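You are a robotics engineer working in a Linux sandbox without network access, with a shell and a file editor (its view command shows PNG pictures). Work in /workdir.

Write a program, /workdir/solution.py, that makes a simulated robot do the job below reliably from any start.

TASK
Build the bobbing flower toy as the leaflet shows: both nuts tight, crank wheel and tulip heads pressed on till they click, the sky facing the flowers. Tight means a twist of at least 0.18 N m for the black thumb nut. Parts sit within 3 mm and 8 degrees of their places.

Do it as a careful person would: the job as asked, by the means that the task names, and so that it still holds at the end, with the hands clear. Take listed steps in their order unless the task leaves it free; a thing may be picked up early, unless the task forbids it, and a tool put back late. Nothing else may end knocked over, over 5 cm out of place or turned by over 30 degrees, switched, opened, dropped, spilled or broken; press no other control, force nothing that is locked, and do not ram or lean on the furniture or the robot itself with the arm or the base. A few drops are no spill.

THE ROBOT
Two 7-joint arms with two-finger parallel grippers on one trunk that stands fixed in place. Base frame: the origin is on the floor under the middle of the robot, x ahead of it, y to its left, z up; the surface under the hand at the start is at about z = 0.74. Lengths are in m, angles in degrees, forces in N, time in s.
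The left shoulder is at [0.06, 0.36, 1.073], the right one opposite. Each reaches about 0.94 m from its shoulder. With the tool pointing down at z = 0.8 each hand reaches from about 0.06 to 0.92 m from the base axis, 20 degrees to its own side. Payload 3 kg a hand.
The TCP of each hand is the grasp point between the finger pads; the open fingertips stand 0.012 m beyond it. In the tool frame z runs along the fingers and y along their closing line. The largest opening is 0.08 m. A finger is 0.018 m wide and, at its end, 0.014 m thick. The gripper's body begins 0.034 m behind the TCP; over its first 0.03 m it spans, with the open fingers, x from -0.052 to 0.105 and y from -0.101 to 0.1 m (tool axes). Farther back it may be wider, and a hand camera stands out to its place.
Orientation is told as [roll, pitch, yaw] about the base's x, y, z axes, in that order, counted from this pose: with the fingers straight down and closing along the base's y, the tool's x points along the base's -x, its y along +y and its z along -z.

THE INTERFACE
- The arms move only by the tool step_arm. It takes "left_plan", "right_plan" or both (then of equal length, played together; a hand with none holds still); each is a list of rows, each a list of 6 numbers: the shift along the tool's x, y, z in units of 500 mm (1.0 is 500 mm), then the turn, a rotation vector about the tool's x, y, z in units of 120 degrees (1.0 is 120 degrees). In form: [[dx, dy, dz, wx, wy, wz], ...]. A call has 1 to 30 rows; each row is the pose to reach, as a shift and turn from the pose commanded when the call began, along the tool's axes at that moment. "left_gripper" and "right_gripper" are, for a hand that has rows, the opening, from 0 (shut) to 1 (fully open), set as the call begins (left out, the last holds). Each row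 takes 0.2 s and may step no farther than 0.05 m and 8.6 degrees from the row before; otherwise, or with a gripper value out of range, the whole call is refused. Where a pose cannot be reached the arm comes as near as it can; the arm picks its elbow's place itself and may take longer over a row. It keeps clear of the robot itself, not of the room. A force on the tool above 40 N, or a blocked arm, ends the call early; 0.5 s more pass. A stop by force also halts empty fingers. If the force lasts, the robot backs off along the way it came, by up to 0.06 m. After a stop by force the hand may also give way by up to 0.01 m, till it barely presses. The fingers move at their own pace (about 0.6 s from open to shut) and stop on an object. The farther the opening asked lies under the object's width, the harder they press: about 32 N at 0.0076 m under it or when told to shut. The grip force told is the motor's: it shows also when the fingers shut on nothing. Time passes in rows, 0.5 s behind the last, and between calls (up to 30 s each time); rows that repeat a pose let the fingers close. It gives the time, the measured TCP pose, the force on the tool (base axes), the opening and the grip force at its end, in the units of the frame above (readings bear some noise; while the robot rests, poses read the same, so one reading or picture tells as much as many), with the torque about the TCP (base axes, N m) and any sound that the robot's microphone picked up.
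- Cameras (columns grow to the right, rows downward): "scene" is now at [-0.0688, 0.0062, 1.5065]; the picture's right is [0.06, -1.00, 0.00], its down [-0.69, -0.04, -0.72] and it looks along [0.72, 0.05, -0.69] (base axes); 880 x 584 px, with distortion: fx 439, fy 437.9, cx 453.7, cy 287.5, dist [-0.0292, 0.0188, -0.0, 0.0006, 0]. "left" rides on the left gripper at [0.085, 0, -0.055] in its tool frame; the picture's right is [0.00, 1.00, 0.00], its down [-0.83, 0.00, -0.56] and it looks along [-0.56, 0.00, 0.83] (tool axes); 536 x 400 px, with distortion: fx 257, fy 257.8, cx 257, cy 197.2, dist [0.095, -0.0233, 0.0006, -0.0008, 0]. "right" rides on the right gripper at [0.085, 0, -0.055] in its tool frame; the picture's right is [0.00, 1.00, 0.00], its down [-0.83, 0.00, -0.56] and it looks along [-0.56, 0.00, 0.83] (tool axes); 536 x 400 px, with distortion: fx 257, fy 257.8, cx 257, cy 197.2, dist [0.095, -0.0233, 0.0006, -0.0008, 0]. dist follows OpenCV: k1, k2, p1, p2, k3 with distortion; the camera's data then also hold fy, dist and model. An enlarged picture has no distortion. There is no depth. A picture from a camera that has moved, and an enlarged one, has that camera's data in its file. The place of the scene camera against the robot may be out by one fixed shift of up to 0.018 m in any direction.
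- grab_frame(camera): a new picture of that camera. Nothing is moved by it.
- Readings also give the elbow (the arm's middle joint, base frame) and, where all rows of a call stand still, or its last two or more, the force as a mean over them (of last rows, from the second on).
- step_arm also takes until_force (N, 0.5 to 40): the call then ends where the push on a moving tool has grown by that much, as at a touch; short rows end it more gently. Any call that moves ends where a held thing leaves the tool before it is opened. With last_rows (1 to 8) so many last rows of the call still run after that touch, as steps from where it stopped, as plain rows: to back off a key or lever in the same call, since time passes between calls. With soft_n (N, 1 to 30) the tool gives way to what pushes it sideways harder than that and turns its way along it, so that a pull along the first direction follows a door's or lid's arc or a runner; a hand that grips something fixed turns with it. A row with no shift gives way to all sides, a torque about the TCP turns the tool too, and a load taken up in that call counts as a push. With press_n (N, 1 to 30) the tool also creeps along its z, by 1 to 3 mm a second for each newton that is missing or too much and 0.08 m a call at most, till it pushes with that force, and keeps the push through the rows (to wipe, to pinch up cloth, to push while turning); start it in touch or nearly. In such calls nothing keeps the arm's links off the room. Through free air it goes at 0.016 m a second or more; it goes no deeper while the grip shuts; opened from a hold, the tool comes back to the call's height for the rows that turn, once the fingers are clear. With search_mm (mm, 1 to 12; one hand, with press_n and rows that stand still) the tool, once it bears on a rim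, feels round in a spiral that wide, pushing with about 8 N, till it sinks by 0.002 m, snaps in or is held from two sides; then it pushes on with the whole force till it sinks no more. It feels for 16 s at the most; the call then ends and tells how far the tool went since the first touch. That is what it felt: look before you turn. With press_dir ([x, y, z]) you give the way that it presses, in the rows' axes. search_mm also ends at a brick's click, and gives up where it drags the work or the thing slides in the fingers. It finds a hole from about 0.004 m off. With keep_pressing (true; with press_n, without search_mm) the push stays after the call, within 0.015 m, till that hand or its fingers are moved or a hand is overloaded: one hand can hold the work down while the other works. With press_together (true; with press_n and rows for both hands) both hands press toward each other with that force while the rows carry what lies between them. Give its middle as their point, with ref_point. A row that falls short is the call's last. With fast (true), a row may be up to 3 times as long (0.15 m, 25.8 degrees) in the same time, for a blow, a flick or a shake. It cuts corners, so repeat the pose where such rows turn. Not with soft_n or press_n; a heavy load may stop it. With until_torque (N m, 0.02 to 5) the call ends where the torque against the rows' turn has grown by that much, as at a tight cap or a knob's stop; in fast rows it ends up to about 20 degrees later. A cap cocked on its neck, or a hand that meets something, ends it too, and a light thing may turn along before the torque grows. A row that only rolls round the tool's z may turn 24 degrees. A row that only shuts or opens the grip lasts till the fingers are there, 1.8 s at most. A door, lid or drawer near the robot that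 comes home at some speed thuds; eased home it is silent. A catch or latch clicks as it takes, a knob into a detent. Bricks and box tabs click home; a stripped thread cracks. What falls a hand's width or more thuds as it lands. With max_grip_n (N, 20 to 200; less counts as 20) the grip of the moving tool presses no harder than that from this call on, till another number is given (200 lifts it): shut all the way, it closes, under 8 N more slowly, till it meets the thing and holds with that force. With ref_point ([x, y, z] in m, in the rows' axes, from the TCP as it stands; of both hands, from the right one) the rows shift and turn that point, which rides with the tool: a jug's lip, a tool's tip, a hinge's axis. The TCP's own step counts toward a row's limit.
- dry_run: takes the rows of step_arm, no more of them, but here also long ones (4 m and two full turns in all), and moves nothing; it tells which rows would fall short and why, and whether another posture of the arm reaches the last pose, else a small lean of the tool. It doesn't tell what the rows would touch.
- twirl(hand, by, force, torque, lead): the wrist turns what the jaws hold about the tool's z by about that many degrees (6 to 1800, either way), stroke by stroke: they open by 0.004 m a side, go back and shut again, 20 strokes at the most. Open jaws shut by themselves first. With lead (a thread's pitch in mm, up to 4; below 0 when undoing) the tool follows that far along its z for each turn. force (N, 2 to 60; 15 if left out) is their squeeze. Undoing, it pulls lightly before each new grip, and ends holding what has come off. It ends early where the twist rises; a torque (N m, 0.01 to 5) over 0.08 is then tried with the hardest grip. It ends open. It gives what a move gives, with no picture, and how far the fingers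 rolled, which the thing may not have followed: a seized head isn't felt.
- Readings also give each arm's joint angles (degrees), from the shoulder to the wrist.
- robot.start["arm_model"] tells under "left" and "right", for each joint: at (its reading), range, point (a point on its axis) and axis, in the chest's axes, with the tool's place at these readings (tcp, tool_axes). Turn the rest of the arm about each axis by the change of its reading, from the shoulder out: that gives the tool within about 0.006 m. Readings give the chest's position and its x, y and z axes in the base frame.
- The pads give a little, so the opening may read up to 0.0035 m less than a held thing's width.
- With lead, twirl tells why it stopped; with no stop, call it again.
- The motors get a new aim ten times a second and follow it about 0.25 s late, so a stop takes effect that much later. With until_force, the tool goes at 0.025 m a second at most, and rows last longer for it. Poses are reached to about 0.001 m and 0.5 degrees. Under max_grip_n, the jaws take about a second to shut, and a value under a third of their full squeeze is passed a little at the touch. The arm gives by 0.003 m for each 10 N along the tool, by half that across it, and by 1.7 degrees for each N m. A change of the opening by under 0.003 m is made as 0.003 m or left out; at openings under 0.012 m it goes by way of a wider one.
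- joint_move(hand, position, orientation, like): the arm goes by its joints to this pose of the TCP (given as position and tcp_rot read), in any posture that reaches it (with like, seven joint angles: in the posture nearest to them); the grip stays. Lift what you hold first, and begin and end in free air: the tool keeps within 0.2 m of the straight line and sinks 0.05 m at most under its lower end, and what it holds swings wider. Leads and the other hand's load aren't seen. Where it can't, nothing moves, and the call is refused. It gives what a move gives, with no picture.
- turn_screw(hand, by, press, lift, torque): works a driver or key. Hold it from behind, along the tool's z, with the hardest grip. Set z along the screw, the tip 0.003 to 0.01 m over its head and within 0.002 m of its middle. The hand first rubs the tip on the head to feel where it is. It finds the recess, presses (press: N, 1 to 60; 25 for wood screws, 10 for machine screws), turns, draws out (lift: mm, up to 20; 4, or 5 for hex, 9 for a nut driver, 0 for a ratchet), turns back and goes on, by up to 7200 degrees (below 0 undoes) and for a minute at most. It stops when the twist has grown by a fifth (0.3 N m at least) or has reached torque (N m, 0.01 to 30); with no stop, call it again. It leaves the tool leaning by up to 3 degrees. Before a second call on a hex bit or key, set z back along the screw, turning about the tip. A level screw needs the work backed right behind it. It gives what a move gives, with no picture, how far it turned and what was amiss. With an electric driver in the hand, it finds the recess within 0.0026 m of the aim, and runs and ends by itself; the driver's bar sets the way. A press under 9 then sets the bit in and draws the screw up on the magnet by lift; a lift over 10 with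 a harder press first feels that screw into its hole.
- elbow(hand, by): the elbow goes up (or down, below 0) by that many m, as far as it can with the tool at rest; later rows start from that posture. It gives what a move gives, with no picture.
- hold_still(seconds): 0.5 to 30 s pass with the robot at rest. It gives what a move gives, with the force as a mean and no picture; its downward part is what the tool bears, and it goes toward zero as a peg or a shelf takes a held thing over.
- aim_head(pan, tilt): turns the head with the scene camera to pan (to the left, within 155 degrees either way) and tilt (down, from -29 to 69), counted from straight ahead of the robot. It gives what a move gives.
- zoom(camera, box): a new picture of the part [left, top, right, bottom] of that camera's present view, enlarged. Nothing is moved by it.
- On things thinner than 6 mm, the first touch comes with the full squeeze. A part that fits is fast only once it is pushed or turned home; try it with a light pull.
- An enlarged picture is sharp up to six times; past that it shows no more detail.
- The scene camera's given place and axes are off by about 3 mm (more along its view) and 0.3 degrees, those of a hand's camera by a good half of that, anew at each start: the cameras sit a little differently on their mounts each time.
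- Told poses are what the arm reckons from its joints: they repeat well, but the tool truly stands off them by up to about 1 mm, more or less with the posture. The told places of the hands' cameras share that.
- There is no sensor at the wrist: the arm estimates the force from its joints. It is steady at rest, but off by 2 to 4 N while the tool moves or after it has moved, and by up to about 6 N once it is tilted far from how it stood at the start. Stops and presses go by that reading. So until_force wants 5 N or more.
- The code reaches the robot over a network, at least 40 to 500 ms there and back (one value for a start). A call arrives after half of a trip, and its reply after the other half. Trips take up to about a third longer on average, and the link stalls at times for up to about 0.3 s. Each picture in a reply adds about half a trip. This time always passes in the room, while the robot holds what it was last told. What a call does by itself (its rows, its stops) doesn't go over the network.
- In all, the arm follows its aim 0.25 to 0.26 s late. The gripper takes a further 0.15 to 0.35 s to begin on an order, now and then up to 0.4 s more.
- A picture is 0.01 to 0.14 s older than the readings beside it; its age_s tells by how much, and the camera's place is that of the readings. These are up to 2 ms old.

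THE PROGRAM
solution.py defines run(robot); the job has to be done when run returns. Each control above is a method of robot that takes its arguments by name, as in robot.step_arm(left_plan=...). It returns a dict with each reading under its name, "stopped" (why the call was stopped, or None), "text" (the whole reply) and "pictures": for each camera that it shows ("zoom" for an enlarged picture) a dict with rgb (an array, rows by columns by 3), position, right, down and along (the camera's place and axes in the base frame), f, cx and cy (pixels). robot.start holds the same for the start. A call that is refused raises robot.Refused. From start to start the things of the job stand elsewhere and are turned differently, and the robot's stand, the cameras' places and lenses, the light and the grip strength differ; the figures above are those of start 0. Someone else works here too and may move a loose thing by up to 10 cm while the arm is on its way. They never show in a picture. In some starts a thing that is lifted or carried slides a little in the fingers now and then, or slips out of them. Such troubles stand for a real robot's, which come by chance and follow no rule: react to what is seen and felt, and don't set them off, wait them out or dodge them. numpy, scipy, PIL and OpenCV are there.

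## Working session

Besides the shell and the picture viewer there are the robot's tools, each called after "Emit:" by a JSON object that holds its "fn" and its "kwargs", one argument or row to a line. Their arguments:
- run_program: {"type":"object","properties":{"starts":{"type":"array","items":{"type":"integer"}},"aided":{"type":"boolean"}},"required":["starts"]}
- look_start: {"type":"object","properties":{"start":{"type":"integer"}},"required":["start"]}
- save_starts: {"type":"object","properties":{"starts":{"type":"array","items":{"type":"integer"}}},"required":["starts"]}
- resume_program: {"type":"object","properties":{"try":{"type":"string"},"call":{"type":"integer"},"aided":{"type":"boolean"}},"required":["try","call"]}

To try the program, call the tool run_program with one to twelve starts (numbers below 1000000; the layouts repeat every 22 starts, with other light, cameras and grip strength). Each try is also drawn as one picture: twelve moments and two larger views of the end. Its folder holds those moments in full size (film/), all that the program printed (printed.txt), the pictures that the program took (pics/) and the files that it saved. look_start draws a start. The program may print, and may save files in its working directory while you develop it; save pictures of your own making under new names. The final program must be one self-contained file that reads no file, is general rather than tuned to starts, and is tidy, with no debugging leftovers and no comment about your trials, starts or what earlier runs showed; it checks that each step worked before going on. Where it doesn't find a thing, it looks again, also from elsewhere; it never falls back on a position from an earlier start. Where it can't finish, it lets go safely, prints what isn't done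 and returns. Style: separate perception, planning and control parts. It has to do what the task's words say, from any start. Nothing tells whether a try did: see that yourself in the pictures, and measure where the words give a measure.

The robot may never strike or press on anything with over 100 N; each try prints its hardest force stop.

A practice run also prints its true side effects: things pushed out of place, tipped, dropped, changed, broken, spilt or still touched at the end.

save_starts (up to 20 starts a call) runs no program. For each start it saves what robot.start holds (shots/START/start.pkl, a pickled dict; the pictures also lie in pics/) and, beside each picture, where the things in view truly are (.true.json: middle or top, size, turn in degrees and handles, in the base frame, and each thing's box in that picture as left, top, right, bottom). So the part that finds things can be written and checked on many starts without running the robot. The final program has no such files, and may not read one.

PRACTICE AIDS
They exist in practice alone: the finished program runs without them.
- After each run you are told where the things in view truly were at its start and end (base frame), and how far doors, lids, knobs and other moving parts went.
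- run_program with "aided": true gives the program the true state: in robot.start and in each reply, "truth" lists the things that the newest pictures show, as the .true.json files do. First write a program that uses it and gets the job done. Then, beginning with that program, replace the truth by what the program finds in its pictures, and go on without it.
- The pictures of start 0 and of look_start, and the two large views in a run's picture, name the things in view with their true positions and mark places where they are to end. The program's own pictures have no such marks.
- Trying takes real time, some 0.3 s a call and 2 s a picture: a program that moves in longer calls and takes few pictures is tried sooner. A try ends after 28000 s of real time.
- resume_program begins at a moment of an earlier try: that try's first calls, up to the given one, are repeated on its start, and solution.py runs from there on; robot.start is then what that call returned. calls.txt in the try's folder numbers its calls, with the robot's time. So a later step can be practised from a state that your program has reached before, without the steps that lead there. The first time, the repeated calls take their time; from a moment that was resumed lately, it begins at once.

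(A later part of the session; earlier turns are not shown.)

```bash
cd /workdir && cat src/70_job.py
```

```text
# ======================================================================================================
# The job
# ======================================================================================================

PARKED = {"left": tool_pose((0.40, 0.55, 1.0), -25), "right": tool_pose((0.40, -0.55, 1.0), 25)}
WAITING = {"left": tool_pose((0.62, 0.42, 0.97), -25), "right": tool_pose((0.62, -0.42, 0.97), 25)}
PARKED_JOINTS = [-22, -25, -8, 152, -4, 53, -51]
HOVER = 0.005


def ball(centre, radius):
    return centre + radius * np.vstack([np.eye(3), -np.eye(3)])


def corners_of(things, margin=0.008):
    return np.vstack([ball(corner, margin) for thing in things for corner in apply(thing.pose, thing.shape.corners)])


class Handler:
    """Finds things, takes them, carries them and puts them down.

    upset:     something has gone wrong, and the hands and the table have yet to be seen to.
    misplaced: the toy may stand where the next part can't be put in.
    failures:  for each failed attempt at this step, the tool poses that it led to."""

    def __init__(self, robot):
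        self.rig, self.world = Rig(robot), World()
        self.arms, self.upset, self.misplaced, self.aims, self.failures = self.rig.arms, False, False, [], []

    # ---- Getting about

    def space(self, arm=None, without=()):
        loads = [each.load for each in self.arms.values() if each is arm]
        other_arm = [arm_cloud(arm.other.side, arm.other.pose)] if arm else []
        return Space(self.world.clouds([*without, *loads]) + other_arm, sum(self.failures[1:], []))

    def travel(self, arm, goal, opening=None, tolerance=0.012):
        """Takes a hand to a pose by a clear way."""
        around = self.space(arm), arm.opening if opening is None else opening, arm.load
        stretches = route(arm.side, arm.pose, goal, *around)
        if stretches is None and around[0].hand_gap(arm.side, arm.pose, *around[1:]) < 0.02:
            arm.line(way_out(arm.side, arm.pose, around[0], arm.opening, arm.load), 0.005, until_force=12)
            stretches = route(arm.side, arm.pose, goal, *around)
        if stretches is None:
            raise Mishap(f"there is no clear way for the {arm.side} hand")
        poses = [T for stretch in stretches for T in stretch + stretch[-1:]]
        arm.run(poses + poses[-1:] * 2, opening)
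        if norm(at(arm.pose) - at(goal)) > tolerance:
            raise Mishap(f"the {arm.side} hand fell short of its goal")

    def park(self, *arms):
        """Takes hands out of the way, and brings their elbows up again, as these wander from move to move.

        A hand with a load stays over the table."""
        for arm in arms:
            place = WAITING[arm.side] if arm.load else PARKED[arm.side]
            if norm(at(arm.pose) - at(place)) > 0.02:
                self.travel(arm, place, None if arm.load else WIDE_OPEN, 0.15)
            for _ in range(0 if arm.load else 3):
                if abs(arm.joints - PARKED_JOINTS).max() > 25 and not arm.unwind(PARKED[arm.side], PARKED_JOINTS):
                    arm.raise_elbow()

    def recover(self):
        """Backs the hands out of wherever they were working, and looks at everything anew."""
        for arm in sorted(self.arms.values(), key=lambda arm: arm.load is None):
            if arm.engaged and arm.load:
                station = arm.engaged.station
                if arm.line(shift(station.way * station.length) @ arm.pose, 0.004, until_force=15):
                    arm.engaged = None
            if arm.engaged:
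                self.withdraw(arm)
            if arm.load:
                arm.raise_elbow()
        self.survey()
        self.upset = False
        for arm in self.arms.values():
            if arm.load and arm.load.doubts > 2 and arm.load.kind.steady:
                self.lay_down(arm)

    # ---- Looking

    def overview(self):
        (x, y), (dx, dy) = WORK_AREA
        return self.rig.look("scene", np.vstack([grid((x - dx, x + dx), (y - dy, y + dy), [TABLE]), (x + dx, y, TABLE + 0.25)]))

    def calibrate_hand(self, arm):
        """Finds how a hand's camera sits, from its own fingers seen against the table."""
        for x, y in ((0.52, 0.33), (0.48, 0.25), (0.56, 0.4)):
            T = tool_pose((x, y * np.sign(SHOULDERS[arm.side][1]), 1.02), lean=-12)
            arm.run(glide(arm.side, arm.pose, T, 0.04) + [T] * 4, WIDE_OPEN)
            view = self.rig.look(arm.side, apply(arm.pose, grid((-0.02, 0.02), (-0.06, 0.06), [0])))
            error = mount_error(view, arm.fingers)
            if error is not None:
                self.rig.sensors[arm.side].error = error @ arm.pose[:3, :3]
                arm.run(glide(arm.side, arm.pose, PARKED[arm.side], 0.04))
                return
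        raise Mishap(f"the {arm.side} camera doesn't show its fingers")

    def calibrate_head(self):
        """Finds how the head's camera sits, from the toy's base as a hand's camera sees it."""
        base, arm = self.world.base, self.arms["right"]
        if not find(self.world, base, [self.overview()]):
            raise Mishap("the base isn't in sight")
        head = self.rig.look("scene", corners_of([base], 0.02), 0.015)
        rough, views = base.pose, []
        for yaw in (0, 70):
            T = shift(base.middle[0], base.middle[1], 1.0) @ turn(Z, yaw) @ shift(-0.14, 0, 0) @ DOWN
            self.travel(arm, within_reach(arm.side, T))
            views.append(self.rig.look(arm.side, corners_of([base], 0.03)))
        self.park(arm)
        if not track(self.world, base, views, spread=(10, 10, 1, 0.2, 0.2, 10)):
            raise Mishap("the base isn't in sight")
        self.rig.sensors["scene"].error += at(base.pose) - at(rough)
        head.origin = head.origin + at(base.pose) - at(rough)
        fixed = Guess(base.shape, base.pose, base.pose, np.zeros(6))
        fit([fixed], [head])
        self.rig.sensors["scene"].error += fixed.camera_shifts["scene"]

    def survey(self):
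        """Brings the place of everything on the table up to date, as the head sees it."""
        self.park(*[arm for arm in self.arms.values() if not arm.load])
        world, views = self.world, [self.overview()]

        def astray(root):
            in_view = len(Outline(views[0], root.shape, root.pose, world.placed([root]) + views[0].hands).points) >= 25
            return in_view and not track(world, root, views, far=0.01)

        missing = [thing for thing in world.things if thing.parent is None and (not thing.known or astray(thing))]
        for root in missing:
            if root.kind.holds:
                root.forget()
        for root in missing:
            find(world, root, views)

    def look_about(self, area):
        """Pictures of an area from above and from several sides, the hands' first."""
        (x, y), half = area
        points, views = grid((x - half[0], x + half[0]), (y - half[1], y + half[1]), (TABLE, TABLE + 0.1)), []
        for side, yaw, dip in (("right", 65, 52), ("right", 140, 68), ("left", -65, 52), ("left", -140, 68)):
            arm = self.arms[side]
            T = within_reach(side, looking(np.array([x, y, TABLE + 0.02]), yaw, dip, 0.42))
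            if not arm.other.load and route(side, arm.pose, T, self.space(arm), WIDE_OPEN):
                self.park(arm.other)
                self.travel(arm, T, WIDE_OPEN, 0.05)
                views.append(self.rig.look(side, points, 0.001))
        self.park(*self.arms.values())
        return views + [self.rig.look("scene", points, 0.002)]

    def locate(self, root, likely=()):
        """Makes sure of a thing that is lost or hasn't been found: searches the table piece by piece from near by."""
        if root.known and not root.lost:
            return
        likely = [*likely, root.pose] if root.known else likely
        hints = [np.clip(point[:2], (0.6, -0.48), (0.85, 0.48)) for point in (root.middle if root.known else None, root.last_seen)
                 if point is not None]
        spots = grid((0.63, 0.83), (-0.12, 0.12, -0.36, 0.36))
        root.forget()
        searched = []
        for spot in hints + sorted(spots, key=lambda spot: norm(spot - hints[-1]) if hints else 0):
            if all(norm(spot - other) > 0.06 for other in searched):
                searched.append(spot)
                area = (spot, (0.14, 0.14))
                near = [T for T in likely if norm(at(T)[:2] - spot) < 0.15]
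                if find_anyhow(self.world, root, self.look_about(area), area, near):
                    root.lost = False
                    return
        raise Mishap(f"the {root.kind.name} can't be found")

    def sight(self, thing, arm):
        """Corrects a standing thing's pose with a hand's camera."""
        world, root = self.world, thing.root
        views = [self.rig.look(arm.side, corners_of([thing], 0.012 if thing is root else 0.025))]
        stem = next((part for part in world.moving_parts() if part.kind in STEMS and thing.rides_on(part)), None)
        if stem:
            track_stem(world, stem, views)
        elif not track(world, root, views, far=0.02 + 0.35 * root.shape.radius) and not (arm.engaged and thing is not root):
            if root.kind.holds:
                root.forget()
            raise Mishap(f"the {root.kind.name} isn't where it was")
        if thing not in (root, stem):
            guess = refit(world, thing, views, SEATED if root is world.base else (1, 1, 0.3, 2, 2, 2))
            if not trusted(guess):
                thing.forget()
                raise Mishap(f"the {thing.kind.name} isn't where it was")
            thing.pose = guess.pose

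    def sight_load(self, arm):
        thing = arm.load
        if not track_held(self.world, thing, arm.pose, [self.rig.look(arm.side, corners_of([thing], 0.015))]):
            raise Mishap(f"the {thing.kind.name} can't be made out in the fingers")

    def eyes_on(self, arm, scope, things):
        """The cameras to watch a hand's work with: its own, and the head's or the other hand's, brought to the side."""
        helper, first = arm.other, self.rig.camera(arm.side).origin
        shapes = [(thing.shape, thing.pose) for thing in things]
        others = self.world.placed(things) + arm.links
        by_head = 0.6 * view_worth(self.rig.camera("scene").origin, scope, first, shapes, others + helper.links)
        if not helper.engaged:
            for worth, T in lookouts(helper.side, scope, first, shapes, others, self.space(helper))[:3]:
                if worth > max(by_head, 0.1) and route(helper.side, helper.pose, T, self.space(helper), WIDE_OPEN):
                    self.aims.append(T)
                    self.travel(helper, T, WIDE_OPEN, np.inf)
                    return [arm.side, helper.side]
        return [arm.side, "scene"] if by_head > 0.1 else [arm.side]

    # ---- Taking and letting go

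    def plan(self, thing, goals):
        """The first carry of a chain that brings a thing to one of the goals, by the usual grasps if it can; or None."""
        kind, space = thing.kind, self.space(without=[thing])
        holding = thing.parent.holding if isinstance(thing.parent, Arm) else None
        for usual, direct in itertools.product((True, False), repeat=2):
            rests = kind.rests[:kind.steady if usual or not kind.steady else None]
            layers = [[first_station(thing)], *([] if direct else [resting_places(kind, rests, space)]), goals]
            chain = plan_carries(kind, grasps(kind.holds) if usual else all_grasps(kind), layers, space, holding)
            if chain:
                return chain[0]
        return None

    def reach_for(self, thing, grip):
        """Brings the open fingers round a thing."""
        arm, believed, self.aims = self.arms[grip.side], thing.pose, [grip.tool]

        def tool():
            return thing.kind.like(thing.pose, believed) @ inverse(believed) @ grip.tool

        if not arm.other.engaged:
            self.park(arm.other)
        if abs(arm.joints[2]) > 45:
            self.park(arm)
        self.travel(arm, shift(grip.back) @ grip.tool, grip.opening)
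        self.sight(thing, arm)
        if norm(at(tool()) - at(grip.tool)) > 0.015:
            raise Mishap(f"the {thing.kind.name} has been moved")
        arm.line(shift(grip.back * 0.8) @ tool(), settle=False)
        arm.engaged = grip
        arrived = arm.line(tool(), until_force=8)
        self.sight(thing, arm)
        if not arrived or norm(at(tool()) - at(arm.pose)) > 0.005:
            raise Mishap(f"the fingers didn't get round the {thing.kind.name}")
        if norm(at(tool()) - at(arm.pose)) > 0.001:
            arm.line(tool(), 0.002, until_force=8)
        return arm

    def pinch(self, thing, grip):
        arm = self.reach_for(thing, grip)
        if not arm.grip(grip.width):
            raise Mishap(f"the fingers didn't close on the {thing.kind.name}")
        return arm

    def take(self, thing, grip):
        arm = self.pinch(thing, grip)
        thing.attach(arm, grip.station.pose if thing.kind is SKY else None)
        arm.load, arm.load_width = thing, arm.opening
        arm.line(shift(grip.station.way * grip.station.length) @ arm.pose, 0.006, settle=False)
        arm.engaged = None

    def withdraw(self, arm, parent=None):
        """Opens the fingers and backs away."""
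        grip, arm.engaged = arm.engaged, None
        if arm.load:
            arm.load.attach(parent)
            arm.load = None
        arm.set_opening(grip.opening)
        arm.line(shift(grip.back) @ arm.pose, 0.008)

    def carry(self, grip):
        """Carries the load till it hangs in front of its station. False if it has slid in the fingers on the way."""
        arm, station, self.aims = self.arms[grip.side], grip.station, [grip.tool]
        self.travel(arm, standoff(grip, arm.load, self.space(arm)))
        self.sight_load(arm)
        if self.has_slid(arm.load, grip):
            return False
        arm.engaged = grip
        if not arm.line(shift(station.way * station.length) @ self.tool_for(arm.load, station.pose), until_force=8):
            raise Mishap(f"the {arm.side} hand met something on its way")
        return True

    def tool_for(self, thing, pose):
        """The tool pose that puts a held thing at that pose or at the nearest of its twins."""
        return thing.kind.like(pose, thing.pose) @ inverse(thing.local)

    def has_slid(self, thing, grip):
        change = inverse(grip.tool) @ self.tool_for(thing, grip.station.pose)
        return norm(at(change)) > 0.005 or norm(turn_vector(change)) > (13 if thing.kind is LEAF else 7)

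    def bring(self, thing, goals):
        """Fetches a thing, by way of the table where one carry won't do, till it hangs in front of one of the goals."""
        for _ in range(8):
            carry = self.plan(thing, goals)
            if carry is None:
                self.misplaced = True
                self.rescue(thing)
                raise Mishap(f"no hand can bring the {thing.kind.name} to its place as things stand")
< truncated lines 297-356 >
        space, toy = self.space(without=[thing, *world.group(base)]), world.group_shape(base, [thing]).cloud
        if room_around(base.shape, base.pose, thing.middle[None, :2]) < 0:
            thing.attach(base)
            return self.slide(base, presenting(thing, base.pose, toy, space), handholds(world, base))
        close = room_around(base.shape, base.pose, apply(thing.pose, thing.shape.cloud)[:, :2]) < 0.06
        return close and self.slide(base, away_from(thing, base.pose, space), handholds(world, base))

    def rake(self, thing):
        """Pushes a part to a handier place with shut fingers."""
        push = raking(thing, self.space(without=[thing]))
        if not push:
            raise Mishap(f"no hand gets at the {thing.kind.name}")
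        side, first, last = push
        arm, self.aims = self.arms[side], [first]
        self.park(arm.other)
        arm.set_opening(0)
        self.travel(arm, shift(0, 0, 0.035) @ first)
        if arm.line(first, 0.003, until_force=8):
            thing.pose = last @ inverse(first) @ thing.pose
            arm.line(last, 0.004, until_force=12)
        arm.line(shift(0, 0, 0.035) @ arm.pose, 0.006)
        self.travel(arm, PARKED[side], tolerance=0.15)
        arm.set_opening(WIDE_OPEN)

    def rescue(self, thing):
        """Gets a part that is out of its rack to lie in the open."""
        for _ in range(0 if thing.parent in self.world.racks else 4):
            if not isinstance(thing.parent, Arm):
                self.locate(thing)
                grip = rescuing_grip(thing, self.space(without=[thing]))
                if grip:
                    self.take(thing, grip)
            if isinstance(thing.parent, Arm):
                self.lay_down(thing.parent)
                return
            if not self.give_room(thing):
                self.rake(thing)
            thing.forget()


class Seat:
    """A part's place: its pose on its host, the way out of it and how deep the part goes in (mm).

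    mouth:  where the two first meet, in the part's frame.
    spin:   if the part may be turned anyhow about its x axis, the step in which that is tried.
    sinks:  how much farther the part may go in by itself.
    bites:  how far out the part stands when it begins to need screwing or pressing.
    drops:  from how high the part may be let fall where the hand can't take it all the way.
    pause:  how far in front of the seat the part waits to be measured.
    watch:  how far above the mouth, and how far around, the cameras watch it."""

    def __init__(self, host, local, depth, mouth=((0, 0, 0),), way=Z, spin=360, square=False, sinks=0, bites=0, drops=(0,),
                 pause=8, watch=(0, 48)):
        self.host, self.local, self.local_way, self.spin, self.square = host, local, way, spin, square
        self.depth, self.mouth, self.sinks, self.bites, self.drops, self.pause, self.watch = (
            np.array(size) * MM for size in (depth, mouth, sinks, bites, drops, pause, watch))

    @property
    def pose(self):
        return self.host.pose @ self.local

    @property
    def way(self):
        return self.pose[:3, :3] @ self.local_way

    @property
    def entrance(self):
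        return apply(self.pose, self.mouth) + self.way * self.depth

    @property
    def scope(self):
        return self.entrance.mean(axis=0) + self.way * self.watch[0], self.watch[1]

    def stations(self):
        return [Station(shift(self.way * drop) @ self.pose @ T, self.way, self.depth - drop + self.pause,
                        drop / self.depth * 2, self.square, drop) for T in spins(X, self.spin) for drop in self.drops]

    def nearest(self, thing):
        """The seated pose that comes nearest to how the thing stands."""
        pose = thing.kind.like(self.pose, thing.pose)
        return pose @ turn(X, heading((pose[:3, :3].T @ thing.pose[:3, 1])[1:]) * (self.spin < 360))

    def misfit(self, thing):
        """How far the thing stands out of the seat, beside it (m) and askew (degrees); leaves are turned later."""
        seated = self.nearest(thing)
        off = thing.middle - apply(seated, thing.shape.middle)
        out = off @ self.way
        askew = turn_vector(inverse(seated) @ thing.pose)[:2 if thing.kind is LEAF else 3]
        return max(out, min(0, out + self.sinks)), norm(off - out * self.way), norm(askew)

    def holds(self, thing):
        out, beside, askew = self.misfit(thing)
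        return out < 0.003 and beside < 0.004 and askew < 7


class Builder(Handler):
    """Puts the toy together."""

    def measure(self, arm, thing, seat, eyes):
        """Measures a held thing and its seat together, with two cameras or, if the second is no help, with the hand's own."""
        (centre, radius), fingers = seat.scope, ball(at(arm.pose), 0.015)
        points = np.vstack([*[ball(point, 0.03) for point in seat.entrance], ball(centre, radius - 0.018), fingers])
        views = [self.rig.look(name, points, 0.0003 if name == arm.side else 0.0025) for name in eyes]
        if not any(track_at_seat(self.world, thing, arm.pose, seat.host, seat.entrance.mean(axis=0), views[:count])
                   for count in range(len(views), 0, -1)):
            raise Mishap(f"the {thing.kind.name} can't be made out at its place")

    def line_up(self, arm, thing, seat, eyes):
        """Brings a held thing just in front of its seat. Gives the tool pose at which it will be home."""
        for _ in range(3):
            self.measure(arm, thing, seat, eyes)
            if self.has_slid(thing, arm.engaged):
                raise Mishap(f"the {thing.kind.name} has slid in the fingers")
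            home = seat.nearest(thing) @ inverse(thing.local)
            hover = shift(seat.way * (seat.depth + HOVER)) @ home
            change = inverse(arm.pose) @ hover
            aside = norm(np.cross(at(hover) - at(arm.pose), seat.way))
            arm.line(hover, 0.004, until_force=8)
            if aside < 0.0035 and norm(turn_vector(change)) < 3:
                break
        return home

    def insert(self, arm, thing, seat, home):
        """Puts a held thing into its seat, as far as the hand can go; on a rim, the hand feels for the hole."""
        short = arm.engaged.station.short + seat.bites

        def lacking():
            return (at(arm.pose) - at(home)) @ seat.way - short

        clicks = self.rig.clicks
        arm.line(shift(seat.way * (short - 0.001)) @ home, 0.0015, until_force=7)
        if lacking() > 0.003 and arm.engaged.station.short < 0.008:
            arm.press(-seat.way, 9, search_mm=3)
        if lacking() > 0.003 and self.rig.clicks == clicks:
            raise Mishap(f"the {thing.kind.name} doesn't go in")

    def release(self, arm, seat):
        """From here on the load counts as a part of the toy, so the hand won't draw it out again."""
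        if arm.load:
            arm.load.attach(seat.host)
            arm.load = None

    def click_on(self, arm, thing, seat, clicks):
        """Presses a part on, no harder than it takes to hear one click more than so many."""
        for force in (12, 17, 22, 26, 30, 30):
            if self.rig.clicks == clicks:
                arm.press(-seat.way, force, rows=8)
        arm.press(-seat.way, 1, rows=8)
        self.release(arm, seat)
        if self.rig.clicks == clicks:
            raise Mishap(f"the {thing.kind.name} doesn't click")

    def screw(self, arm, nut, seat):
        """Runs a nut down and tightens it; a weak grip may slip before the firmer twist is reached."""
        self.release(arm, seat)
        if not any(arm.twirl(1200, 15, 0.12) for _ in range(4)):
            raise Mishap("the nut doesn't run down")
        nut.pose = seat.nearest(nut)
        if not any(arm.twirl(120, 60, torque) for torque in (0.27, 0.27, 0.27, 0.21)):
            raise Mishap("the nut doesn't get tight")

    def steady(self, arm):
        """Holds the toy by its deck."""
        base = self.world.base
        self.pinch(base, self.grips_on(base, handholds(self.world, base), base.pose, arm)[0])

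    def check(self, thing, seat, eyes):
        """Looks whether a thing that was let go sits in its seat."""
        world = self.world
        stems = [part for part in world.moving_parts() if part.kind in STEMS]
        views = [self.rig.look(name, corners_of([thing, *stems], 0.02), 0.0015) for name in eyes]
        track(world, world.base, views, [thing], TOY_PLAY, 0.015)
        for stem in stems:
            track_stem(world, stem, views)
        if seat.bites and thing.kind is not NUT:
            return
        spun = spins(Z, 15)[:3] if thing.kind is NUT else spins(X, 360 if seat.spin == 360 else 30)
        poses = [shift(seat.way * out) @ thing.pose @ T for T in spun for out in (0, 0.006)]
        believed = thing.pose
        if not track_seated(world, thing, poses, views):
            thing.forget()
            raise Mishap(f"the {thing.kind.name} isn't in its place")
        if not seat.holds(thing):
            raise Mishap(f"the {thing.kind.name} doesn't sit right")
        thing.pose = believed if thing in stems else seat.nearest(thing)

    def regrip(self, thing, seat):
        """Takes hold again of a part that is on the toy but not yet fast."""
        here = Station(thing.pose, seat.way, 0.003, square=seat.square)
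        chain = plan_carries(thing.kind, grasps(thing.kind.holds), [[here], [here]], self.space(without=[thing]))
        if not chain:
            raise Mishap(f"no hand can get hold of the {thing.kind.name}")
        return self.pinch(thing, chain[0][0])

    def install(self, thing, seat):
        """Puts a part in its seat, going on from wherever an earlier attempt has left it."""
        self.locate(thing.root, [seat.pose])
        out, beside, askew = seat.misfit(thing)
        begun = not isinstance(thing.parent, Arm) and out < seat.bites + 0.0025 and beside < 0.003 and askew < 7
        if begun:
            thing.attach(seat.host)
            if not seat.bites:
                return
        clicks = self.rig.clicks
        arm = self.regrip(thing, seat) if begun else self.bring(thing, seat.stations())
        eyes = self.eyes_on(arm, seat.scope, [thing, seat.host])
        home = None if begun else self.line_up(arm, thing, seat, eyes)
        if thing.kind is CRANK:
            self.steady(arm.other)
        if not begun:
            self.insert(arm, thing, seat, home)
        if thing.kind is NUT:
            self.screw(arm, thing, seat)
        elif seat.bites:
            self.click_on(arm, thing, seat, clicks)
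        self.withdraw(arm, seat.host)
        if arm.other.engaged:
            self.withdraw(arm.other)
        thing.pose = seat.nearest(thing)
        self.check(thing, seat, eyes)
        self.park(arm.other)

    def straighten(self, leaf):
        """Turns a flower by its head till its leaves stand along the toy again; pressing the heads on spins them."""
        world, stem = self.world, leaf.parent
        for _ in range(3):
            self.park(*self.arms.values())
            views = [self.rig.look("scene", corners_of([stem], 0.04), 0.002)]
            if not (track_stem(world, stem, views) and track_leaf(world, leaf, views)):
                raise Mishap("the leaves can't be made out")
            askew = heading((inverse(world.base.pose) @ LEAF.like(leaf.pose, world.base.pose))[:3, 0])
            if abs(askew) < 4:
                return
            height = at(next(part for part in world.group(stem) if part.kind in TULIPS).local)[2] / MM + 17
            self.slide(stem, stem.pose @ turn(Z, -askew), axial_holds(34, {height: 0}, [T[:3, 1] for T in spins(Z, 15)[:12]]), 0)

    def make_room(self, thing, seat):
        """Slides the toy and the racks to where the hands can reach what comes next."""
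        world = self.world
        base, (cradle, _, sky_rack, _) = world.base, world.racks

        def slide(root, chooser, *arguments):
            self.slide(root, chooser(*arguments, self.space(without=world.group(root))), handholds(world, root))

        finishing = thing.kind in (TOADSTOOL, FENCE, SKY)
        if thing.kind is NUT:
            slide(cradle, giving_way, cradle, cradle.home)
        if thing.kind is NUT or (thing.kind is WALL and len(world.group(base)) > 1) or (self.misplaced and not finishing):
            slide(base, building_site, base.pose)
        if thing.kind is FENCE and thing.parent is sky_rack:
            slide(sky_rack, swung_in, sky_rack, base.pose, world.group_shape(base).cloud)
        if finishing and thing.known and thing.root is not base and not isinstance(thing.parent, Arm):
            slide(base, finishing_site, "right" if thing.kind is TOADSTOOL else "left", thing.kind, first_station(thing).pose,
                  seat.local, base.pose, world.group_shape(base).cloud)
        self.misplaced = False

    def prepare(self):
        """Calibrates the cameras and finds the things on the table."""
        for arm in self.arms.values():
            self.calibrate_hand(arm)
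        self.calibrate_head()
        self.survey()
        for rack in self.world.racks:
            self.locate(rack)

    def persist(self, tries, step, *arguments):
        """Tries a step till it has worked, and tells whether it has."""
        for _ in range(tries):
            try:
                if self.upset:
                    self.recover()
                step(*arguments)
                return True
            except Mishap as mishap:
                print(f"Trouble: {mishap}.")
                self.failures.append(self.aims)
                self.upset, self.aims = True, []
                for arm in self.arms.values():
                    if arm.load:
                        arm.load.doubts += 1
        return False

    def add(self, thing, seat):
        """Does one step of the leaflet, and tells whether it is done."""
        self.failures = []
        for _ in range(12):
            if not self.persist(2, lambda: self.locate(thing.root, [seat.pose])):
                return False
            self.persist(2, self.make_room, thing, seat)
            if self.persist(1, self.install, thing, seat):
                return True
        return False

    def put_away(self):
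        """Lays down what the hands still hold, and takes them clear."""
        for arm in self.arms.values():
            if arm.load:
                self.lay_down(arm)
        self.park(*self.arms.values())

    def build(self):
        """Builds the toy, and tells which parts aren't in place."""
        left = list(leaflet_steps(self.world))
        going = self.persist(3, self.prepare)
        while going and left:
            thing, seat = left[0]
            if thing.kind is TOADSTOOL:
                for leaf in self.world.of_kind(LEAF):
                    self.persist(3, self.straighten, leaf)
            going = self.add(thing, seat)
            left = left[going:]
        self.persist(3, self.put_away)
        return [thing.kind.name for thing, _ in left]
```

```bash
cd /workdir && sed -n 292,360p src/70_job.py; cat src/60_control.py src/80_steps.py
```

```text
            carry = self.plan(thing, goals)
            if carry is None:
                self.misplaced = True
                self.rescue(thing)
                raise Mishap(f"no hand can bring the {thing.kind.name} to its place as things stand")
            pick, place = carry
            if pick:
                self.take(thing, pick)
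            if self.carry(place):
                if place.station in goals:
                    return thing.parent
                self.put_down(thing.parent)
        raise Mishap(f"the {thing.kind.name} doesn't get to its place")

    def put_down(self, arm):
        thing, pose = arm.load, arm.engaged.station.pose
        arm.line(shift(0, 0, -0.002) @ self.tool_for(thing, pose), 0.0015, until_force=6)
        thing.pose = thing.kind.like(pose, thing.pose)
        self.withdraw(arm)

    # ---- Holding and sliding what stands on the table

    def grips_on(self, root, holds, goal, arm=None):
        """How a hand can hold a thing that stands by itself, where it is and at a goal."""
        whole = Kind(root.kind.name, self.world.group_shape(root), [])
        hands = [arm.side] if arm else [side for side in HANDS if not self.arms[side].load]
        space = self.space(arm, self.world.group(root))
        chain = holds and plan_carries(whole, grasps(holds), [[Station(root.pose)], [Station(goal)]], space, hands=hands)
        if not chain:
            raise Mishap(f"no hand can get hold of the {root.kind.name}")
        return chain[0]

    def slide(self, root, goal, holds, least=0.03):
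        """Moves a thing along the table with all that rides on it, unless it stands there nearly; tells whether it has."""
        start = root.pose
        if norm(apply(goal, root.shape.corners) - apply(start, root.shape.corners)) < least:
            return False
        grip, last = self.grips_on(root, holds, goal)
        arm = self.pinch(root, grip)
        start, held = root.pose, inverse(root.pose) @ arm.pose
        count = 1 + int(max(norm(at(goal) - at(start)) / 0.004, norm(turn_vector(inverse(start) @ goal)) / 1.5))
        arm.run([between(start, goal, min(k / count, 1)) @ held for k in range(1, count + 3)])
        root.pose, arm.engaged = goal, last
        self.withdraw(arm)
        self.sight(root, arm)
        return True

    # ---- Dealing with parts that have fallen or slid

    def lay_down(self, arm):
        """Gets rid of a load on a free spot of the table, by touch. It will have to be found again."""
        thing, space = arm.load, self.space(without=[arm.load])
        chain = plan_carries(thing.kind, NO_GRASPS, [[first_station(thing)], lowering_places(thing, space)], space, arm.holding)
        if not chain:
            raise Mishap(f"the {thing.kind.name} can't be laid down")
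        grip = chain[0][1]
        self.travel(arm, shift(0, 0, 0.05) @ grip.tool)
        arm.engaged = grip
        arm.line(shift(0, 0, -0.002) @ grip.tool, 0.003, until_force=6)
        self.withdraw(arm)
        thing.forget()

    def give_room(self, thing):
        """Slides the toy away from a part that lies close beside it, or round if the part lies on it; tells whether it has."""
        world, base = self.world, self.world.base
        space, toy = self.space(without=[thing, *world.group(base)]), world.group_shape(base, [thing]).cloud
        if room_around(base.shape, base.pose, thing.middle[None, :2]) < 0:
            thing.attach(base)
            return self.slide(base, presenting(thing, base.pose, toy, space), handholds(world, base))


# ======================================================================================================
# Control
# ======================================================================================================

class Mishap(Exception):
    """Something didn't go as planned; the step may be tried again."""


class Sensor:
    """What is known of one camera."""

    def __init__(self, picture):
        self.told = Camera(picture["position"], [picture["right"], picture["down"], picture["along"]], picture["f"],
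                           (picture["cx"], picture["cy"]), np.shape(picture["rgb"])[1::-1])
        self.error, self.palette = np.zeros(3), None


class Arm:
    """One arm with its gripper. A held thing is its load; while it works at close quarters, it is engaged in a grip."""

    STILL_ROWS = 3

    def __init__(self, rig, side):
        self.rig, self.side, self.load, self.load_width, self.engaged = rig, side, None, 0.0, None

    @property
    def pose(self):
        T = shift(self.rig.readings[self.side + "_position"])
        T[:3, :3] = Rotation.from_euler("xyz", self.rig.readings[self.side + "_tcp_rot"], degrees=True).as_matrix()
        return T @ DOWN

    @property
    def opening(self):
        return self.rig.readings[self.side + "_opening"]

    @property
    def force(self):
        return np.array(self.rig.readings[self.side + "_contact_force"])

    @property
    def joints(self):
        return np.array(self.rig.readings[self.side + "_joint angles"])

    @property
    def other(self):
        return self.rig.arms[HANDS[1 - HANDS.index(self.side)]]

    @property
    def holding(self):
        return self.side, inverse(self.load.local), self.load_width

    @property
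    def fingers(self):
        return [(FINGER, self.pose @ T @ shift(0, self.opening / 2, 0)) for T in spins(Z, 180)]

    @property
    def links(self):
        """All of the arm that can hide something from a camera."""
        ends = SHOULDERS[self.side], np.array(self.rig.readings[self.side + "_elbow"]), arm_rods(self.side, self.pose)[1][0]
        return [(HAND, self.pose), *self.fingers, *[(LIMB, shift(a) @ turn_onto(Z, b - a)) for a, b in zip(ends, ends[1:])]]

    def run(self, poses, opening=None, **options):
        """Runs through the poses. False if a touch that was asked for ended that early."""
        poses = list(poses)
        if opening is not None:
            options[self.side + "_gripper"] = float(np.clip(opening / WIDE_OPEN, 0, 1))
        while poses:
            back = inverse(self.pose)
            rows = [np.append(at(back @ T) / 0.5, turn_vector(back @ T) / 120) for T in poses[:30]]
            count = max(1, next((k for k, row in enumerate(rows) if max(norm(row[:3]), norm(row[3:])) > 1), len(rows)))
            reply = self.rig.call("step_arm", **{self.side + "_plan": np.array(rows[:count]).tolist()}, **options)
            stopped = reply["stopped"] or ""
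            poses = poses[count:]
            options.pop(self.side + "_gripper", None)
            if self.load and ("left the tool" in stopped or self.opening < 0.002):
                name = self.load.kind.name
                self.load.forget()
                self.load = None
                raise Mishap(f"the {name} slipped out of the fingers")
            if "passed its limit" in stopped or (stopped and not {"until_force", "search_mm"} & set(options)):
                raise Mishap(f"the {self.side} arm was stopped: {stopped}")
            if stopped:
                return False
        return True

    def line(self, goal, step=0.012, settle=True, **options):
        """Goes straight to a pose near by."""
        poses = glide(self.side, self.pose, goal, step, 5.0)
        return self.run(poses + poses[-1:] * (self.STILL_ROWS * settle), **options)

    def unwind(self, goal, joints):
        """Goes through free air to a pose, in the posture nearest to these joint angles; False if there is no way."""
        angles = Rotation.from_matrix((goal @ DOWN)[:3, :3]).as_euler("xyz", degrees=True)
        try:
            self.rig.call("joint_move", hand=self.side, position=at(goal).tolist(), orientation=angles.tolist(), like=joints)
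        except Mishap:
            return False
        return True

    def raise_elbow(self):
        self.rig.call("elbow", hand=self.side, by=0.15)

    def press(self, way, force, rows=5, **options):
        """Creeps along a way till the tool pushes with that force."""
        self.run([self.pose] * rows, press_n=force, press_dir=(way @ self.pose[:3, :3]).tolist(), **options)

    def twirl(self, by, force, torque):
        """Turns a nut stroke by stroke, and tells whether the twist has reached that torque."""
        stopped = self.rig.call("twirl", hand=self.side, by=by, force=force, torque=torque, lead=PITCH)["stopped"]
        if stopped and "twist" not in stopped:
            raise Mishap(f"the {self.side} arm was stopped: {stopped}")
        return bool(stopped)

    def set_opening(self, opening, **options):
        self.run([self.pose], opening, **options)

    def grip(self, width, **options):
        """Shuts the fingers, and tells whether they have met something of about that width."""
        self.set_opening(0, **options)
        return width * 0.8 - 0.003 < self.opening < width * 1.1 + 0.002


class Rig:
    """The robot: its arms and its cameras."""

    def __init__(self, robot):
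        self.robot, self.readings, self.clicks = robot, robot.start, 0
        self.arms = {side: Arm(self, side) for side in HANDS}
        self.sensors = {name: Sensor(robot.start["pictures"][name]) for name in ("scene", *HANDS)}

    def call(self, tool, **arguments):
        try:
            reply = getattr(self.robot, tool)(**arguments)
        except self.robot.Refused as refusal:
            raise Mishap(f"{tool} was refused: {refusal}") from None
        if "left_position" in reply:
            self.readings = reply
        self.clicks += any(sound in str(reply.get("heard")) for sound in ("snap", "click"))
        return reply

    def camera(self, name):
        camera, error = copy.copy(self.sensors[name].told), self.sensors[name].error
        if name in self.arms:
            T = self.arms[name].pose
            camera.origin, camera.axes = apply(T, EYE + error), EYE_AXES @ T[:3, :3].T
        else:
            camera.origin = camera.origin + error
        return camera

    def look(self, name, points, slack=0.0003):
        """An enlarged picture of these points."""
        camera = self.camera(name)
        picture = self.call("zoom", camera=name, box=camera.box_around(points))["pictures"]["zoom"]
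        hands = [link for arm in self.arms.values() for link in arm.links]
        view = View(picture, name, camera, slack, hands, self.sensors[name].palette)
        if view.palette is None:
            pixels = view.project(grid(steps(0.53, 0.95, 0.015), steps(-0.55, 0.55, 0.015), [TABLE]))[0]
            view.palette = self.sensors[name].palette = Palette(view.colours(pixels[view.shows(pixels)][None])[0])
        return view


def handholds(world, root):
    """Where the toy or a rack can be pinched, as it now stands, to slide it or to steady it."""
    riders = world.group(root, [root])
    if root is world.base and world.of_kind(DECK)[0] in riders:
        return [((x, 0, z), Y, 55.7, abs(x) / 200) for x in (-118, -105, -60, 0, 60, 105, 118) for z in (98, 102)]
    if root is world.base:
        walls = [wall.local[0, 3] / MM for wall in riders if wall.kind is WALL and at(wall.local)[2] < 0.01]
        return ([((x, 0, z), Y, 55.2, (z - 60) / 33) for x in walls for z in (60, 70, 80)]
                or [((*stud, z), T[:3, 1], 6, z / 100) for stud in STUDS for z in (90, 100) for T in spins(Z, 30)[:6]])
    cradle, wall_rack, sky_rack, stem_rack = world.racks
    if root is cradle:
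        return [((x, -12, 34), X, 10, 0) for x in (-82, 82)]
    if root is sky_rack:
        return [(apply(fence.local, point * MM) / MM, *rest) for fence in riders if fence.kind is FENCE
                for point, *rest in (picket_hold(-1, slant, 31) for slant in (27, 33))]
    return [((x, 0, 26), Y, 49.6, abs(x) / 100) for x in (-80, -46, 0, 46, 80) if root is stem_rack]


def leaflet_steps(world):
    """The parts in the leaflet's order, each with its seat. In the toy's frame x runs to the right and y away."""
    base = world.base
    (camshaft,), (deck,), (crank,), (toadstool,), (fence,), (sky,) = map(
        world.of_kind, (CAMSHAFT, DECK, CRANK, TOADSTOOL, FENCE, SKY))
    stems, tulips = ([world.of_kind(kind)[0] for kind in kinds] for kinds in (STEMS, TULIPS))
    for wall, x in zip(world.of_kind(WALL), (-115, 115)):
        yield wall, Seat(base, at_mm(x, 0, 6), 14, [(0, -20, 0), (0, 20, 0)])
    yield camshaft, Seat(base, at_mm(0, 0, 60), 38, [(-115, 0, -5), (115, 0, -5)], spin=15)
    yield deck, Seat(base, at_mm(0, 0, 92), 25, [(*stud, 0) for stud in STUDS])
    for nut, stud in zip(world.of_kind(NUT), STUDS):
        yield nut, Seat(base, at_mm(*stud, 104), 13, square=True, bites=6.3)
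    yield crank, Seat(base, at_mm(125, 0, 60), 15.5, way=X, spin=45, bites=3)
    for k in (2, 0, 1):
        yield stems[k], Seat(base, at_mm(52 * (k - 1), 0, 81), 37, sinks=12)
    for k, leaf in zip((2, 0, 1), world.of_kind(LEAF)):
        yield leaf, Seat(stems[k], at_mm(0, 0, STEM_LENGTHS[k] - 44), 44, drops=(0, 10, 20, 28))
    for k in (2, 0, 1):
        yield tulips[k], Seat(stems[k], at_mm(0, 0, STEM_LENGTHS[k] - 11), 11, bites=5.5)
    yield toadstool, Seat(base, at_mm(-85, -48, 6), 14, drops=(0, 5), pause=20)
    yield fence, Seat(base, at_mm(30, -50, 6), 14, [(-30, 0, 0), (30, 0, 0)], drops=(0, 5))
    yield sky, Seat(base, SKY_SLOT, 14, [(-45, 0, 0), (45, 0, 0)], drops=(0, 5), pause=30, watch=(100, 140))


def run(robot):
    undone = Builder(robot).build()
    print(f"Not done: {', '.join(undone)}." if undone else "The toy is built.")
```

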